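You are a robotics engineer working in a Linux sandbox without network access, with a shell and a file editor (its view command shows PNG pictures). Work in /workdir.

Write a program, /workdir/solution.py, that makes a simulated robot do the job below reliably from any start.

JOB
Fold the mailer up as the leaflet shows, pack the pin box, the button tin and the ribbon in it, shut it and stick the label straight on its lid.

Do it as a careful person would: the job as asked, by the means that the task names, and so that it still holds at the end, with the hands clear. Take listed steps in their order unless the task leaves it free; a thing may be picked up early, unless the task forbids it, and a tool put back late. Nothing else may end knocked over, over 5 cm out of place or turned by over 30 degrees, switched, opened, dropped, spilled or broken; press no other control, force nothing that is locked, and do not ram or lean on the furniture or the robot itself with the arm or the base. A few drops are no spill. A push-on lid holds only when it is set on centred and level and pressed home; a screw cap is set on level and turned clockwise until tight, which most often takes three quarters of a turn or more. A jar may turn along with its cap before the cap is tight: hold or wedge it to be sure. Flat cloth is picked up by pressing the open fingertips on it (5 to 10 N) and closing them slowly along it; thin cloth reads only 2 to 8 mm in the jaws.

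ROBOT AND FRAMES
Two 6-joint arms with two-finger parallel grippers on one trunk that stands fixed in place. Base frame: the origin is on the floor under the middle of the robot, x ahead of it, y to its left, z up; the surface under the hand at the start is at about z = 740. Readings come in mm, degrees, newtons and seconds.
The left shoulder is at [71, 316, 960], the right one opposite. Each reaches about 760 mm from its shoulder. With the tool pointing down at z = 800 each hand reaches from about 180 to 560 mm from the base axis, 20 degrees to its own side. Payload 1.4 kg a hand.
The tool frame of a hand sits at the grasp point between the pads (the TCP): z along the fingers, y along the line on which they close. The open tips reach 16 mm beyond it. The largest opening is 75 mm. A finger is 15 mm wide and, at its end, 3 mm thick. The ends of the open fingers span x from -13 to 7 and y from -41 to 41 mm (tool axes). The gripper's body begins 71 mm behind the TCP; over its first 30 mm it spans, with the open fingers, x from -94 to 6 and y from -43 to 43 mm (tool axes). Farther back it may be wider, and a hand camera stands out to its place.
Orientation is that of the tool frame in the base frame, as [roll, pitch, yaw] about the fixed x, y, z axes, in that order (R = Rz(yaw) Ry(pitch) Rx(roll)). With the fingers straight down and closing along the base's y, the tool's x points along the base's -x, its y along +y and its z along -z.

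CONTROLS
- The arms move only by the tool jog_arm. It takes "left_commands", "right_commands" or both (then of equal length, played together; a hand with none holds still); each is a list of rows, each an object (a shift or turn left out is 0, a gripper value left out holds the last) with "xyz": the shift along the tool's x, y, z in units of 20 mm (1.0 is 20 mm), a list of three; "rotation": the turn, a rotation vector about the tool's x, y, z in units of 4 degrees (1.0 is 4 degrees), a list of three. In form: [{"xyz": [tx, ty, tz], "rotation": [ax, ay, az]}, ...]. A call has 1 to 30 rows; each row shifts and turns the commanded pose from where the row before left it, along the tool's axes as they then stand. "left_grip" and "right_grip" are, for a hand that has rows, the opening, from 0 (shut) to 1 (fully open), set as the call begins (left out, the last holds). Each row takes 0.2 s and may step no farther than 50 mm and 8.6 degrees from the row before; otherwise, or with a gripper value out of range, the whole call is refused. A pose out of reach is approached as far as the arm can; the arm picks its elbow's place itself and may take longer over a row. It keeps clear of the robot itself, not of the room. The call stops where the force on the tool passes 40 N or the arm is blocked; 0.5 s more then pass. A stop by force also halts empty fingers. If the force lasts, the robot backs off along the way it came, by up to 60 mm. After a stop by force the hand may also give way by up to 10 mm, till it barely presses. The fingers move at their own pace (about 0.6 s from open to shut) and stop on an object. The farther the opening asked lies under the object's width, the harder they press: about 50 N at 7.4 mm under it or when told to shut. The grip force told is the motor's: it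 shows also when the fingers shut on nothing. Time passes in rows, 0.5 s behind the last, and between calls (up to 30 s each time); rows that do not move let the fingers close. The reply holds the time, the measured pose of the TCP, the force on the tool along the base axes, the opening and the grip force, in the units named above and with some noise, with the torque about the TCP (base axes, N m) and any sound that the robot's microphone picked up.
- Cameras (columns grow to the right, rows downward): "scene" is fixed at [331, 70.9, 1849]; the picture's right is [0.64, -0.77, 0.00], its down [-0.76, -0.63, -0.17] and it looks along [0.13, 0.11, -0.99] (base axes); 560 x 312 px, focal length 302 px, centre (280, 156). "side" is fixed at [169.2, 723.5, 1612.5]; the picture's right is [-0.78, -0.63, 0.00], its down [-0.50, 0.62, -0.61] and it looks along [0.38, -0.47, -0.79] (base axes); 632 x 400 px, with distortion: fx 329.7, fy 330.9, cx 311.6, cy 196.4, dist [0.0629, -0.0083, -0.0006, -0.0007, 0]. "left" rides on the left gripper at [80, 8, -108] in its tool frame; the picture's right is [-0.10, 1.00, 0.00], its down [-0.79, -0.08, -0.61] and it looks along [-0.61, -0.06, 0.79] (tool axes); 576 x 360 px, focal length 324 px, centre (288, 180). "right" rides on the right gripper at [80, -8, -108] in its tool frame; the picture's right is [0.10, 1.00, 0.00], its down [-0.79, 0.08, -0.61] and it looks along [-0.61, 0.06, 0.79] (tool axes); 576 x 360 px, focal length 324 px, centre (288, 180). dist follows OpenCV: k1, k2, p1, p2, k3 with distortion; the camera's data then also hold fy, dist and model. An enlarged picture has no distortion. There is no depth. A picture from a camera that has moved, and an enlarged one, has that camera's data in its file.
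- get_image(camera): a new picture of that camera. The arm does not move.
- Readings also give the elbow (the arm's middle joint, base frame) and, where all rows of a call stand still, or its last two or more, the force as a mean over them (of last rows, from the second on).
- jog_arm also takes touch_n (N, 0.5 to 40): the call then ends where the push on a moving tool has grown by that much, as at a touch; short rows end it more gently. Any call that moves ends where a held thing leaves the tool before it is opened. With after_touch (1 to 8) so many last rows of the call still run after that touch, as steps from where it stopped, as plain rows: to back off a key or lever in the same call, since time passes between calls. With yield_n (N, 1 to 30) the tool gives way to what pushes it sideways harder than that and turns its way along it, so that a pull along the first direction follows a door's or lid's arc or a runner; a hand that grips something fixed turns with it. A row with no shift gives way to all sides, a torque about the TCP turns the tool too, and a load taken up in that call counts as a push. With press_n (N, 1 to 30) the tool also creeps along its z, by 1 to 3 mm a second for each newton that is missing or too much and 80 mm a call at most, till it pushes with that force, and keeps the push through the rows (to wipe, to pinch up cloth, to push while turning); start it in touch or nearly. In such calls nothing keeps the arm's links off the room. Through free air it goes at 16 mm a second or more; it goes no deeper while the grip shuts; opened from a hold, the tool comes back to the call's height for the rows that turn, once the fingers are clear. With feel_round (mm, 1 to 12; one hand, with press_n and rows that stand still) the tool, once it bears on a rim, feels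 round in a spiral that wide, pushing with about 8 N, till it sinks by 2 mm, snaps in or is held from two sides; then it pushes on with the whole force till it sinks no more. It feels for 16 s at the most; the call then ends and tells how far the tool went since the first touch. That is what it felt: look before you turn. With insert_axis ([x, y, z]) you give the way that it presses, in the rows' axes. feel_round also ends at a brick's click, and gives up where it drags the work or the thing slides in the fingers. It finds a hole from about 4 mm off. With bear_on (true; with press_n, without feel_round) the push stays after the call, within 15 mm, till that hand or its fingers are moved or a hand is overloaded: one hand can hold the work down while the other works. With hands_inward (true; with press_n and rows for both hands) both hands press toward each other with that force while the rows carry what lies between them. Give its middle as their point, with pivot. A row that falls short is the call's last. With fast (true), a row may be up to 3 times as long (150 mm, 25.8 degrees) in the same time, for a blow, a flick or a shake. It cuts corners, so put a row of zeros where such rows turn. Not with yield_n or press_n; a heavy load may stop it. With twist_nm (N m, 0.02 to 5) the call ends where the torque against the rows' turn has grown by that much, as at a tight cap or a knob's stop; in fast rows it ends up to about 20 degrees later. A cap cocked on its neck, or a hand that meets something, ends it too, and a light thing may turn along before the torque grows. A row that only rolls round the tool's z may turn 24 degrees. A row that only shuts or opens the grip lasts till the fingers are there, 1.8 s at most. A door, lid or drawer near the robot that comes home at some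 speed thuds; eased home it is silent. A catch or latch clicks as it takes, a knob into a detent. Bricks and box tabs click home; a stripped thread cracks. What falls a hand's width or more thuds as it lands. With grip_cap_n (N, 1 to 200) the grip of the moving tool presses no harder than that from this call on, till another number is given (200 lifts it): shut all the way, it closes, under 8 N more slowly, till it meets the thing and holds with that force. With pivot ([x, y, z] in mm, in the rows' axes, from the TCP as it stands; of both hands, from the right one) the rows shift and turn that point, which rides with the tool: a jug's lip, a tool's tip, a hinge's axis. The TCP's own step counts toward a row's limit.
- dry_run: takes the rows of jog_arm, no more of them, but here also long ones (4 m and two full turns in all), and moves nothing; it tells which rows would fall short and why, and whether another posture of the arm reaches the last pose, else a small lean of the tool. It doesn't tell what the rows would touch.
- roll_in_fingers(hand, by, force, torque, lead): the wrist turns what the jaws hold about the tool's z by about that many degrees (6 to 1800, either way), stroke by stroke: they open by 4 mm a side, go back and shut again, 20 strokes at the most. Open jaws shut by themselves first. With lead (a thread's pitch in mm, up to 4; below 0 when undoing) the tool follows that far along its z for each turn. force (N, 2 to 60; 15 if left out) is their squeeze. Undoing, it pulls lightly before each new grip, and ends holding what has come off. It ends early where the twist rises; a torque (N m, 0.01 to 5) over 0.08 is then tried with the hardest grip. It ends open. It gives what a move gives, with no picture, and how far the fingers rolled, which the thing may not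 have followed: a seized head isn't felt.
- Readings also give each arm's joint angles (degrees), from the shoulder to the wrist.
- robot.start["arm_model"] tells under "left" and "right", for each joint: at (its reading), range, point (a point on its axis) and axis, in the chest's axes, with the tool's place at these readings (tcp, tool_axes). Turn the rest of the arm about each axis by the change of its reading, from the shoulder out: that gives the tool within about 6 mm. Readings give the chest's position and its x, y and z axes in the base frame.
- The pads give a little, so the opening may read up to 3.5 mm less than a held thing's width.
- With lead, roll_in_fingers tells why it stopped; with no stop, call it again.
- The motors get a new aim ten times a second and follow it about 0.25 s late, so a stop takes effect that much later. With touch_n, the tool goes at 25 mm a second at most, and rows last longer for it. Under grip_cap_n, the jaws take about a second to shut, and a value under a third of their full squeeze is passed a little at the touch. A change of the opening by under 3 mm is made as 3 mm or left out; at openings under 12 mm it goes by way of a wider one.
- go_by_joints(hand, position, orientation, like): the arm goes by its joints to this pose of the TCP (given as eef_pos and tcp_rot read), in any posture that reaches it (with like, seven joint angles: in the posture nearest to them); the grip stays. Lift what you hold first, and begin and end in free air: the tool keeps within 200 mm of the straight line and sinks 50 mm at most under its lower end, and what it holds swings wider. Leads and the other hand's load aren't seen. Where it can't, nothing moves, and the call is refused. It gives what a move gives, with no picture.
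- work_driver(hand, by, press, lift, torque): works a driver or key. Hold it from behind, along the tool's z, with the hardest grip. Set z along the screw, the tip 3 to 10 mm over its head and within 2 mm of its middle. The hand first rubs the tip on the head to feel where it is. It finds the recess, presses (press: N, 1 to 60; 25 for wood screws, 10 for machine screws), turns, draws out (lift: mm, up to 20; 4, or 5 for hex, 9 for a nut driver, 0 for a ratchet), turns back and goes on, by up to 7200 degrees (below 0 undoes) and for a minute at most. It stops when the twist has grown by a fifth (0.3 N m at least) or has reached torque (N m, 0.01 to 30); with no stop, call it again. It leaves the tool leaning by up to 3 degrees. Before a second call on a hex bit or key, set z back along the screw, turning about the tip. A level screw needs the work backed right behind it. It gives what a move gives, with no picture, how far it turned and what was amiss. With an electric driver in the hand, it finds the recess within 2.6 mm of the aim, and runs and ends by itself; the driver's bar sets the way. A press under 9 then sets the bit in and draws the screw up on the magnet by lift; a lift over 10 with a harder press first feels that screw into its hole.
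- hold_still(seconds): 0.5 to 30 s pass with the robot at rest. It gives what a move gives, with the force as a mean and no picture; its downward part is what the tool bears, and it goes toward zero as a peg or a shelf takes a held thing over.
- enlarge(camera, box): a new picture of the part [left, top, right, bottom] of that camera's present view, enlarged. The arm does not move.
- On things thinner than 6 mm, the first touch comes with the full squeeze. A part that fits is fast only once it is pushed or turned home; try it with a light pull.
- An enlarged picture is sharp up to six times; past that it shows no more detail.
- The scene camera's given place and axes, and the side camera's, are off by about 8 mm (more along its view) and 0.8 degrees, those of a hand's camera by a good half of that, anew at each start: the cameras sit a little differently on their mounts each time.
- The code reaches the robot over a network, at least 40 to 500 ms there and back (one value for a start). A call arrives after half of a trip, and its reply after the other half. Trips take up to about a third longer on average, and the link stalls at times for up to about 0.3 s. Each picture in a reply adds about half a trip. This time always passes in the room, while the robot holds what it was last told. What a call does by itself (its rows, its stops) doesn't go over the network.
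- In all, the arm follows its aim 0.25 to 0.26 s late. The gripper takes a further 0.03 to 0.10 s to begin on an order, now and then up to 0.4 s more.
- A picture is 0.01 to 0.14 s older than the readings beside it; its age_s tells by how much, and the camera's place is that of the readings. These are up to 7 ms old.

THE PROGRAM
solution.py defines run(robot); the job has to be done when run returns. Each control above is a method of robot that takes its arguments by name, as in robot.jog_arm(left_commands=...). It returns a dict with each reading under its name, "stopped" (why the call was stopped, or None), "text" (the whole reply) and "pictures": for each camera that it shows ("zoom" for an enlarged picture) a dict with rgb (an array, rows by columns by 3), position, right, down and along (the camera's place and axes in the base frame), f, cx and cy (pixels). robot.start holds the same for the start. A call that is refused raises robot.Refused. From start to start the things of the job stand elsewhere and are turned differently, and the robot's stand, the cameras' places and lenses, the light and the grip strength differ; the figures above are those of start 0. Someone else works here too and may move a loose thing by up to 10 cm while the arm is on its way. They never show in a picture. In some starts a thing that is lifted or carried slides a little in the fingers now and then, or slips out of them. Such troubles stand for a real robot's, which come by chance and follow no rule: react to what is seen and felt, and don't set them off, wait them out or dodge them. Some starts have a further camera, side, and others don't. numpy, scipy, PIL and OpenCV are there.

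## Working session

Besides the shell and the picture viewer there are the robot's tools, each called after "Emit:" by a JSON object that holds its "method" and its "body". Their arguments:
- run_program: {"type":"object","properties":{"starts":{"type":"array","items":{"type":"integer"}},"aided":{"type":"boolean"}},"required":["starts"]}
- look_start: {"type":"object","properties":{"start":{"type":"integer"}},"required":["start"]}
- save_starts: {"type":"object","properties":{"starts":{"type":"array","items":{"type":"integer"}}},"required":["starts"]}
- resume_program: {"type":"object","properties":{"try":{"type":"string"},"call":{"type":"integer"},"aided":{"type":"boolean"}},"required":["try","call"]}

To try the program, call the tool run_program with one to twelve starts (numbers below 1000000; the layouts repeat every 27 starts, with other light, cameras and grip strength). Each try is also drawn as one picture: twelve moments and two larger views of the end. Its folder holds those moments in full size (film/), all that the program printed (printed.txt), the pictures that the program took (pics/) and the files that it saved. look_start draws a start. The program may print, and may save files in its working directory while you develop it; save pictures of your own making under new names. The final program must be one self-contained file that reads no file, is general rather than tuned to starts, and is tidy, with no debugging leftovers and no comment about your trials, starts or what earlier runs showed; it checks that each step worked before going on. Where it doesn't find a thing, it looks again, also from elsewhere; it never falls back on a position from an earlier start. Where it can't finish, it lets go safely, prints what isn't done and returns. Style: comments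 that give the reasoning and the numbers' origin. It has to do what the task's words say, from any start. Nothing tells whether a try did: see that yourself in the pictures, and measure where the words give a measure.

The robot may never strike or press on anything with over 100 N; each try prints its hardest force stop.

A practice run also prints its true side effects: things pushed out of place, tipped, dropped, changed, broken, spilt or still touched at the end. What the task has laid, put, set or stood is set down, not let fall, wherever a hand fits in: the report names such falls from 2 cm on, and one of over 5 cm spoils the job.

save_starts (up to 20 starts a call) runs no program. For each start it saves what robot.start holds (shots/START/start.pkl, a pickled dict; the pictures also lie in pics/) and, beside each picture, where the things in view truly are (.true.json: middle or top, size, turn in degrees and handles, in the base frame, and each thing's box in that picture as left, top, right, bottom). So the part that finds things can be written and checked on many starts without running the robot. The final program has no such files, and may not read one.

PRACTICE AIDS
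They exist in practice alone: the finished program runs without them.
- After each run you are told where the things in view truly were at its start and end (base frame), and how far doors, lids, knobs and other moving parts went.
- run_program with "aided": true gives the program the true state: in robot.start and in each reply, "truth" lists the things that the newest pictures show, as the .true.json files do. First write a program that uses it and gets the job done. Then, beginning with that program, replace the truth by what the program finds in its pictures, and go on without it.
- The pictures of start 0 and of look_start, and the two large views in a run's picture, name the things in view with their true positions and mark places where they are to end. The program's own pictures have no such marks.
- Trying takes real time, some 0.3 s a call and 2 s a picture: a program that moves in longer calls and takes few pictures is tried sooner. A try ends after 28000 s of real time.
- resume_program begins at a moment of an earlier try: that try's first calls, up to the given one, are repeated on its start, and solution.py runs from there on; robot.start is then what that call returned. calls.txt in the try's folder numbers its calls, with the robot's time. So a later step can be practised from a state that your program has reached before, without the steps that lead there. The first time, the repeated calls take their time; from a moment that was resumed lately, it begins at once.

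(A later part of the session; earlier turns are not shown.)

```bash
cd /workdir && wc -l src/*.py && cat exp.py && ./ov 084
```

```text
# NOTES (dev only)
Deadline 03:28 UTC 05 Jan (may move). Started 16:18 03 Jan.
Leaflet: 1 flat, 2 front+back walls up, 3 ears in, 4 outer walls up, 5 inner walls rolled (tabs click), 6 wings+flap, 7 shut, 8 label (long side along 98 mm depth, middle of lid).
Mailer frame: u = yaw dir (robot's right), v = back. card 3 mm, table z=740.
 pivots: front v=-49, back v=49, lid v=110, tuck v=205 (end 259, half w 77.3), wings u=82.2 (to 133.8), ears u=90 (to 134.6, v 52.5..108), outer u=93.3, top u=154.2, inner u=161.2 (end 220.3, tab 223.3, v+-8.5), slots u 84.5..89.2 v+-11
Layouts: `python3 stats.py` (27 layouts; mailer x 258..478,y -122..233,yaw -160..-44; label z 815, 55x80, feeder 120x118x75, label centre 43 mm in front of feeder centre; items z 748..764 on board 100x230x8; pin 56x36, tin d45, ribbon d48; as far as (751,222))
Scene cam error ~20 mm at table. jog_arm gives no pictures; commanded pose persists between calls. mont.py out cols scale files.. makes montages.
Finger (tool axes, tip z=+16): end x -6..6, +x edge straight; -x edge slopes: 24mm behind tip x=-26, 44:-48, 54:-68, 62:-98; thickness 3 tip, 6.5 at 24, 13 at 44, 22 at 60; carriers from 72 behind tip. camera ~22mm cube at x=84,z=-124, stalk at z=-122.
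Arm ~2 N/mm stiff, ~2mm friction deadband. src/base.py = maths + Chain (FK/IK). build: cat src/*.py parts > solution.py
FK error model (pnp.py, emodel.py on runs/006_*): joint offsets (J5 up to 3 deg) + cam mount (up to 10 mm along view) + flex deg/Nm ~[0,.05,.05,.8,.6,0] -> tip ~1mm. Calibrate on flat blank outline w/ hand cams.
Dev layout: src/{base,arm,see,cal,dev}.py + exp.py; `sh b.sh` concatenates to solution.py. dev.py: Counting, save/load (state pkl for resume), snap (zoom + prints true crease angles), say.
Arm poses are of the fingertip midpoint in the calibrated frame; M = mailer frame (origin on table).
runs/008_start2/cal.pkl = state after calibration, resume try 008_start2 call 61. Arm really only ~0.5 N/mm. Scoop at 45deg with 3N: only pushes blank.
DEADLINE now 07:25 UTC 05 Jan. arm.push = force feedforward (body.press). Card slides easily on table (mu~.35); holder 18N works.
Edge lift WORKS: finger inner face at 15deg from vertical, tip on table, push 4N toward hinge, then raise (friction).
Wrist roll: right hand tool x (camera side) can point +u, -v and diagonals between/around, NOT -u or +v; left mirrored. `python3 dry.py` runs solution.py on a kinematic stand-in (reach check).
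   219 src/arm.py
   169 src/base.py
    65 src/box.py
    99 src/cal.py
   110 src/dev.py
    88 src/find.py
   134 src/fit.py
   357 src/fold.py
   140 src/label.py
   140 src/lid.py
    38 src/main.py
   166 src/move.py
   157 src/pack.py
    94 src/plan.py
   219 src/see.py
    67 src/shape.py
   405 src/work.py
  2667 total
STOP = None
100 c0.99 ^rbe B> B B ^rI>> ^lI ^rfe F F>> F B rfe> rbe> lfe lbe up.l up.r roll.r[B82] roll.l !!(731) stopped in row 4 (left hand): the force on the tool pa pin tin ribbon Stopped: the button tin is nowhere to be seen.
101 c0.85 ^rbe B>>>> B>> ^rI ^lI> ^rfe F> !!(345) stopped in row 3 (right hand): the force on the tool p !(an arm was stopped on its way) F B B rfe> !(the right arm cannot reach its work) rfe> !(the right arm cannot reach its work) rfe> rbe> lfe> lbe up.l up.l up.l up.l Stopped: could not raise the left side (it did not stay).
103 c1.02 ^rbe B B B>>> B>> ^rI ^lI ^rfe F B rfe> rbe lfe lbe up.l up.r> roll.r[B81] roll.l !!(695) stopped in row 10 (left hand): the force on the tool p pin s s pin tin Stopped: the pin box is nowhere to be seen.
109 c0.97 ^rbe B B>>> ^rI ^lI ^rfe F> F> B rfe> rbe> lfe> lbe> up.l up.r> roll.r[B79]> roll.l pin s s pin tin Stopped: the button tin is nowhere to be seen.
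113 c2.2 ^rbe B>>>> B B B> ^rI ^lI> ^rfe F F B> rfe rbe> lfe> lbe up.l up.r up.r up.r up.r Stopped: could not raise the right side (it did not stay).
119 c2.6 c2.65 c2.59 Stopped: the views of the flat mailer do not agree.
```

```bash
cd /workdir && cat src/fold.py
```

```text
# ---------------------------------------------------------------------------------------------- folding

SIDE_PANELS = ['right outer wall', 'right wall top', 'right inner wall']
FARTHEST = 160          # a wall stays upright only if bent to its crease's end at 150 degrees; the hand leads by 10
SETTING = 6             # seconds till a fold has set as far as it will
SPRING = 0.025          # N mm with which a crease pushes back, per mm of its length and degree past where it rests


def finger_toward(R, direction):
    return int(np.sign(R[:, 1] @ direction))


class Crease:
    """A panel's crease in a stroke's frame, at the place `along` it (u or v of the flat blank).

    A finger that comes from the side reaches `depth` mm past the panel's side edge."""

    def __init__(self, mailer, name, side, along, depth=0):
        panel, flip = PANELS[on_side(name, side)], vec(side, 1, 1)
        F = inv(mailer.M) @ mailer.frames[panel.parent]
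        self.name, self.rest, self.spring, self.depth = name, mailer.angles[on_side(name, side)], SPRING * panel.length, depth
        self.point = flip * apply(F, panel.hinge + flip * np.abs(panel.axis) * along)
        self.flat, self.up = flip * (F[:3, :3] @ panel.out), flip * F[:3, 2]

    def outward(self, deg):
        return cos(deg) * self.flat + sin(deg) * self.up

    def standoff(self, deg, R):
        """From the middle of the card to between the tips of shut fingers that touch it."""
        x, y, z = self.outward(deg + 90) @ R
        return CARD / 2 + max(max(6 * x, np.interp(back, FINGER_BACK, FINGER_HEEL) * x) + np.interp(back, FINGER_BACK, FINGER_THICK) * abs(y) - back * z
                              for back in (0, self.depth))

    def key(self, deg, radius, R, lean_on=0.0):
        """Shut fingers hold the panel at this angle. A crease gives way by half of what it is bent beyond 10 degrees."""
        force = self.spring * max(0, deg - max(self.rest, (deg - 10) / 2)) / radius
        point = self.point + radius * self.outward(deg) - self.standoff(deg, R) * self.outward(deg + 90)
        return Key(point, R, 0, 0, force * (self.outward(deg + 90) - lean_on * self.outward(deg)), {self.name: max(deg, self.rest)})

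    def polar(self, point, R):
        """Angle of the panel and radius that fingertips at point stand for."""
        a, b = (point - self.point) @ self.flat, (point - self.point) @ self.up
        deg, radius = wrap(heading((a, b)) - 90) + 90, np.hypot(a, b)
        return deg + np.degrees(self.standoff(deg + 8, R) / radius), radius

    def urge(self, bench, stroke, key, deg):
        """From this key, push harder in small steps till the fingertips have the panel at deg, and let it set."""
        for _ in range(7):
            bench.follow_holder()
            short = deg - self.polar(bench.fingertip(stroke), key.R)[0]
            if not 2 < short < 50:
                break
            key = key.moved(0, push=key.push + np.clip(short / 12, 0.25, 0.8) * self.outward(deg + 80))
            bench.go(stroke, key, key)
        bench.body.wait(SETTING)
        peek(bench, f'{_} est {deg - short:.0f}', stroke) #dev


def stays(deg):
    """What stays of a fold that was held for some seconds."""
    return 0.63 * (deg - 10)


class LiftEdge(Step):
    """Lift the edge of a small flat panel off the table, where nothing can get under it; on any one of the sides.

    One fingertip presses on the card behind the crease and the other stands on the table at the edge. The jaws close,
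    but not so far that the first could slide over the crease, and the hand tips about it. A third of that stays."""

    def __init__(self, bench, name, v, sides):
        super().__init__(bench, 'lift the ' + on_side(name, sides[0]))
        self.name, self.v, self.sides, self.loose = name, v, sides, [on_side(name, side) for side in sides]
        self.edge = PANELS[name].shape[:, 0].max()
        self.length = self.edge - PANELS[name].at
        self.span = min(self.length + 10, 64)

    def done(self):
        return any(lifted(self.bench, self.name, side) for side in self.sides)

    def plan(self, bench):
        def make(deg, tilt):
            R = turn(Y, 3) @ lean(-90, tilt, -90)
            pivot, inner = vec(self.edge - self.span, self.v, CARD + 6 * sin(abs(tilt))), finger_toward(R, -X)
            down = Key(pivot - 7 * X, R, self.span + 11, inner)
            tipped = [Key(pivot - 2 * X, turn(Y, -a) @ R, self.span, inner, -20 * Z, {self.name: a}) for a in np.linspace(0, deg, 4)]
            return [down.moved(45 * Z), down.moved(5 * Z), down.moved(0, push=-3 * Z)] + tipped + [tipped[-1].back(25).moved(25 * Z, width=75)]

        ranges = dict(deg=around(60 if self.length < 50 else 50, 7, 3, 0, 2), tilt=around(0, 8, 1, 3, 1.5))
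        return bench.plan([stroke for side in self.sides for stroke in variants(bench.body.arms, make, [self.name], side, **ranges)])

    def do(self, stroke):
        bench, (_, near, down, *tipped, away) = self.bench, stroke.keys
        bench.begin(stroke)
        bench.poise(stroke, near)
        bench.go(stroke, down, mm=2)
        bench.go(stroke, *[tipped[0].moved(0, push=down.push)] * 2, grip_cap_n=13)
        bench.go(stroke, tipped[0])
        bench.go(stroke, tipped[0], *tipped, deg=12, mm=40, squeeze=self.span - self.length + 5, fast=True)
        peek(bench, 'tipped', stroke, down.finger) #dev
        bench.go(stroke, tipped[-1].moved(0, width=75, push=0 * Z), away, grip_cap_n=200)
        bench.expect({self.name: 20}, stroke.side)


def lifted(bench, name, side):
    """Is the panel's free edge high enough for a fingertip to get under it?"""
    name = on_side(name, side)
    edge = PANELS[name].shape[side * PANELS[name].shape[:, 0] > np.abs(PANELS[name].shape[:, 0]).max() - 1].mean(0)
    return apply(bench.mailer.frames[name], edge)[2] > TABLE + 10


def by_ear(name, deg, ear_deg, slant, camera):
    """The jaws hold a wall's ear, coming from slant degrees above the ear's own direction."""
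    f, ear = PANELS[name].out[1], 'right ' + name.replace('wall', 'ear')
    angles = {'floor': 0, name: deg, ear: ear_deg}
    F = about(PANELS[name].hinge, PANELS[name].axis, deg) @ about(PANELS[ear].hinge, PANELS[ear].axis, ear_deg)
    return Key(apply(F, (110, f * 85, CARD / 2)), F[:3, :3] @ axes(-way(f * slant), camera * f * way(f * slant - 90)), CARD,
               push=-np.interp(deg, [100, 130, 155], [4, 7, 11]) * Z, angles=angles)


def wall_stroke(bench, name, arm, slant, camera):
    """How far one grip can take a wall. The ear's crease is a free joint on the way: bend it as the arm needs."""
    touch = [name, 'right ' + name.replace('wall', 'ear')]
    rest, ear_rest = (bench.angle(part, arm.side) for part in touch)
    rest -= bench.angle('floor')            # a tipped floor comes down as the back wall is lifted

    def opened(held, lying):
        """Turned as they will hold the ear, but centred on it as it lies, and the lower finger above the table."""
        key, card = (by_ear(name, *degs, slant, camera) for degs in (held, lying))
        key = card.moved(15 * (key.R - card.R)[:, 2], R=key.R, width=48, push=0 * Z)
        key.point[2] = max(key.point[2], 4 + 24 * abs(key.R[2, 1]))
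        return [key.moved(42 * turn(PANELS[name].axis, lying[0]) @ vec(cos(lying[1]), 0, sin(lying[1]))), key]

    def fits(*keys, touch=touch):
        return bench.examine(Stroke(arm, arm.side, lambda: keys, {}, 0, touch), 3) >= 3

    for cost, deg, ear_deg in sorted((late / 5 + abs(bent) / 15, rest + late, ear_rest + bent) for late in (0, 6, 12) for bent in (0, 12, -12, 24, -24)):
        # Only where the wall still lies flat may the lower finger wedge the ear up on its way in.
        if fits(by_ear(name, deg, ear_deg, slant, camera)) and fits(*opened((deg, ear_deg), (rest, ear_rest)), touch=touch if rest < 15 else ()):
            break
    else:
        return None
    path = [(deg, ear_deg)]
    for deg in np.linspace(deg, FARTHEST, int((FARTHEST - deg) / 9) + 2)[1:]:
        # Past upright the ear's lower edge meets the flat side wall unless the ear is bent back.
        most = np.interp(deg, [85, 100, 126, 155], [65, 14, -2, -48])
        wish = min(most - 4, np.interp(deg, [90, 155], [ear_rest, -52]))
        steps = sorted(path[-1][1] + vec(0, 7, -7, 14, -14, -20), key=lambda ear_deg: abs(ear_deg - wish))
        ear_deg = next((e for e in steps if -70 < e < most and fits(by_ear(name, deg, e, slant, camera))), None)
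        if ear_deg is None:
            break
        path.append((deg, ear_deg))
    home = [step for step in path if step[0] > stays(path[-1][0]) - 3][::-1]
    keys = opened(path[0], (rest, ear_rest)) + [by_ear(name, *step, slant, camera) for step in path + home] + opened(home[-1], home[-1])[::-1]
    stroke = Stroke(arm, arm.side, lambda: keys, {}, cost + (FARTHEST - path[-1][0]) / 4, touch)
    stroke.info = slant, camera, np.array(path)[[0, -1]].T.round() #dev
    return stroke if stays(path[-1][0]) > min(rest + 6, 88) else None


class FoldWall(Step):
    """The jaws take a wall by an ear and turn it about its crease, which needs no second hand, but several grips."""
    tries = 7

    def __init__(self, bench, name, wish, enough):
        super().__init__(bench, 'fold up the ' + name)
        self.name, self.ear, self.wish, self.enough = name, 'right ' + name.replace('wall', 'ear'), wish, enough
        self.needs = [LiftEdge(bench, self.ear, 75 * PANELS[name].out[1], (1, -1))]
        self.loose = [name, self.ear, on_side(self.ear, -1), 'back wall', 'lid']

    def done(self):
        return self.bench.angle(self.name) - self.bench.angle('floor') >= max(self.enough, self.wish - 2 * max(0, self.made - 1))

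    def plan(self, bench):
        arms = [arm for arm in bench.body.arms if lifted(bench, self.ear, arm.side)]
        return bench.plan(filter(None, [wall_stroke(bench, self.name, arm, slant, camera) for arm in arms for slant in range(0, 66, 8) for camera in (1, -1)]))

    def do(self, stroke):
        bench, keys = self.bench, stroke.keys
        top = int(np.argmax([key.angles[self.name] for key in keys]))
        bench.begin(stroke)
        bench.poise(stroke, keys[1])
        bench.pinch(stroke, keys[2].moved(0, push=-Z))
        bench.go(stroke, *keys[2:top + 1], squeeze=CARD)
        bench.body.wait(SETTING)
        peek(bench, 'held', stroke) #dev
        bench.go(stroke, *keys[top:-2], squeeze=CARD)
        bench.go(stroke, keys[-2], *keys[-2:])
        bench.expect({**keys[-1].angles, self.name: min(90, stays(keys[top].angles[self.name]))}, stroke.side)


def lid_frame(lid, flap=0, wall=90):
    """The tuck flap's frame; with the flap straight, that is the lid's too."""
    return functools.reduce(np.dot, [about(PANELS[name].hinge, PANELS[name].axis, deg) for name, deg in (('back wall', wall), ('lid', lid), ('tuck flap', flap))])


def by_flap(u, v, slant, lid, flap, wall=90):
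    """The jaws hold the flap from its free edge, slanting to their own side, their tips at u, v of the flat blank."""
    F = lid_frame(lid, flap, wall)
    return Key(apply(F, (u, v, CARD / 2)), F[:3, :3] @ axes(-way(90 - slant), way(-slant)), CARD, angles={'back wall': wall, 'lid': lid, 'tuck flap': flap})


def by_lid(bench, arm, lid, force):
    """The jaws reach over the straight flap down to the lid, hold that at this angle and press the mailer down by it."""
    def make(u, slant):
        shut = by_flap(u, 195, slant, rest, 0, wall)
        opened = shut.moved(0, width=40)
        return [opened.back(85), opened, shut, by_flap(u, 195, slant, lid, 0).moved(0, push=-force * Z)]

    rest, wall = bench.angle('lid'), bench.angle('back wall')
    return variants([arm], make, ['lid', 'tuck flap'], u=around(55, 10, 2, 1), slant=around(25, 10, 2, 4, 0.3))


class FoldEar(Step):
    """Shut fingers sweep an ear in. The other hand holds the ear's wall, which the least outward force would unfold."""
    MOST = 146

    def __init__(self, bench, arm, name):
        super().__init__(bench, 'fold in the ' + on_side(name, arm.side))
        self.arm, self.name, self.wall = arm, name, PANELS[name].parent
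        self.loose, self.outcome = [on_side(name, arm.side), self.wall], {on_side(name, arm.side): stays(self.MOST)}
        self.along = 59 * PANELS[self.wall].out[1]      # low down, where a push has little hold on the wall

    def done(self):
        return self.bench.angle(self.name, self.arm.side) > 80 - 3 * self.made

    def plan(self, bench):
        front, held = self.wall == 'front wall', bench.supposing(angles={self.wall: 90})
        crease = Crease(held.mailer, self.name, self.arm.side, self.along)

        def make(toward, tilt):
            R = lean(toward, tilt, toward - 90)
            behind = crease.key(crease.rest, 36, R).moved(-14 * crease.outward(crease.rest + 90))
            sweep = [crease.key(deg, 37, R, lean_on=-np.interp(deg, [90, 125], [0, 0.4 * front])) for deg in np.linspace(crease.rest, self.MOST - 8, 7)]
            sweep = [key.moved(0, push=0.75 * key.push - 0.2 * np.linalg.norm(key.push) * Z) for key in sweep]
            home = [crease.key(deg, radius, R).moved(0, push=0 * Z, angles={self.name: max(deg, 85)}) for deg, radius in ((120, 37), (90, 38), (60, 43))]
            return [behind.moved(40 * X + 20 * Z), behind] + sweep + home + [home[-1].back(50)]

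        strokes = variants([self.arm], make, [self.name], toward=around(-17 if front else -41, 4, 3, 2, 0.3), tilt=around(50, 3, 4, 0, 0.5))
        return held.plan_pair(strokes, lambda arm: by_front_wall(bench, arm) if front else by_lid(bench, arm, bench.angle('lid'), 5))

    def do(self, stroke, holder):
        bench, keys = self.bench, stroke.keys
        with bench.gripped(holder):
            bench.approach(stroke)
            bench.poise(stroke, keys[1])
            bench.go(stroke, *keys[2:9], mm=10)
            Crease(bench.mailer, self.name, stroke.side, self.along).urge(bench, stroke, keys[8], self.MOST)
            bench.go(stroke, *keys[9:], mm=10)
            bench.expect(self.outcome)


class RaiseSide(Step):
    """Shut fingers lift the inner wall's edge, slide on to the outer wall and push that upright."""

    def __init__(self, bench, arm):
        super().__init__(bench, f'raise the {arm.name} side')
        self.arm, self.loose = arm, [on_side(name, arm.side) for name in SIDE_PANELS[::2]]
        self.needs, self.outcome = [LiftEdge(bench, SIDE_PANELS[2], -28, [arm.side])], {self.loose[0]: 50}

    def done(self):
        return self.bench.angle(SIDE_PANELS[0], self.arm.side) > 38

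    def plan(self, bench):
        crease = Crease(bench.mailer, SIDE_PANELS[0], self.arm.side, 0)

        def make(toward, tilt, roll):
            R = lean(toward, tilt, toward + roll)
            keys = [Key((u, 0, z), R, 0) for u, z in ((245, 55), (232, 5), (198, 5), (188, 30), (155, 40))]
            keys += [crease.key(deg, 42, R) for deg in (65, 80, 90)]
            return keys + [Key((u, 0, z), R, 0, angles={SIDE_PANELS[0]: 50}) for u, z in ((150, 45), (190, 90))]

        strokes = variants([self.arm], make, SIDE_PANELS, toward=around(0, 15, 2, 2), tilt=around(55, 6, 2, 0), roll=around(-90, 30, 0, 2))
        return bench.supposing(angles={'front wall': 90}).plan_pair(strokes, functools.partial(by_front_wall, bench, force=13))

    def do(self, stroke, holder):
        bench, keys = self.bench, stroke.keys
        with bench.gripped(holder):
            bench.approach(stroke)
            bench.poise(stroke, keys[1])
            bench.go(stroke, *keys[2:8], mm=10)
            bench.body.wait(4)
            peek(bench, f'{keys[7].point}', stroke) #dev
            bench.go(stroke, *keys[8:])
            bench.expect(self.outcome)


def straddle(outer, top, inner, height, radius, force, pitch, v):
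    """One fingertip on the outer wall at this height, the other on the inner wall at this radius."""
    angles = dict(zip(SIDE_PANELS, (outer, top, inner)))
    frames = Mailer(np.eye(4), angles).frames
    a, b = (apply(frames[name], vec(PANELS[name].at + r, 0, 0)) for name, r in ((SIDE_PANELS[0], height), (SIDE_PANELS[2], radius)))
    R = turn(Y, heading((a[0] - b[0], b[2] - a[2]))) @ lean(-90, pitch, -90)
    return Key((a + b) / 2 + v * Y, R, np.linalg.norm(a - b), angles=angles, push=-force * Z)


LATCHED = dict(zip(SIDE_PANELS + ['right front ear', 'right back ear', 'front wall', 'back wall'], (90, 80, 100, 90, 90, 90, 90)))


class RollSide(Step):
    """One fingertip backs the outer wall while the other takes the inner wall over and down.

    That leaves the tab above its slot, as the narrow wall top bends less than the inner wall. So the palm presses on
    the wall top, and the hand twists till the inner fingertip has the tab home; shut jaws would hold it back."""
    SPRUNG = dict(zip(SIDE_PANELS, (52, 36, 66)))       # what stays if the tab does not catch

    def __init__(self, bench, arm):
        super().__init__(bench, f'roll the {arm.name} inner wall over')
        self.arm, self.needs = arm, [RaiseSide(bench, arm)]
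        self.others = [{on_side(name, arm.side): deg for name, deg in angles.items()} for angles in (LATCHED, self.SPRUNG)]

    def done(self):
        outer, top, inner = (self.bench.angle(name, self.arm.side) for name in SIDE_PANELS)
        return outer > 80 and top + inner > 160

    @staticmethod
    def pressing(twist, force, lift=0, width=15):
        T = about(vec(89.5, 0, 65), Y, -twist) @ pose(vec(89.5, 25, 12 + lift), lean(-90, 44, -90))
        return Key(T[:3, 3], T[:3, :3], width, push=-force * Z, angles=LATCHED).moved(0, behind=PALM)

    def plan(self, bench):
        def make(pitch, v):
            keys = [straddle(*step, pitch, v) for step in (
                (80, 10, 40, 48, 40, 0), (83, 30, 60, 48, 40, 2), (85, 45, 75, 46, 40, 2), (86, 55, 90, 33, 40, 3), (88, 65, 100, 22, 42, 3))]
            pressed = [self.pressing(7, 16), self.pressing(0, 0, 10, 40), self.pressing(0, 0, 70, 40)]
            return [keys[0].moved(by * X, angles={}) for by in (110, 60)] + keys + pressed

        strokes = variants([self.arm], make, list(LATCHED)[:5], pitch=around(42, 6, 4, 0), v=around(15, 8, 3, 0))
        return bench.supposing(angles={'front wall': 90}).plan_pair(strokes, functools.partial(by_front_wall, bench))

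    def latch(self, stroke):
        """True once the tab is heard to click."""
        bench, pressing = self.bench, self.pressing
        for force in (15, 18, 20):
            bench.go(stroke, *[pressing(0, 0, 8)] * 3)
            bench.go(stroke, pressing(-3, 4), *[pressing(-3, 10)] * 3, *[pressing(0, force)] * 5, mm=3)
            for twist in (6, 12, 16, 16, 8, 18):
                if 'click' not in bench.body.heard:
                    bench.go(stroke, *[pressing(twist, force)] * 4, deg=2)
            peek(bench, f'{force}', stroke) #dev
            bench.go(stroke, pressing(4, 0), pressing(0, 0, 4))
            if 'click' in bench.body.heard:
                return True
        return False

    def do(self, stroke, holder):
        bench, (*rolling, _, opened, away) = self.bench, stroke.keys
        with bench.gripped(holder):
            bench.approach(stroke)
            bench.body.heard = ''
            for key in rolling[2:]:
                bench.go(stroke, key, mm=8)
            latched = self.latch(stroke)
            bench.go(stroke, opened, opened, away)
            bench.expect(LATCHED if latched else self.SPRUNG, stroke.side)
            if latched:     # the front wall now stays upright
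                holder.revise(rest=90)
```

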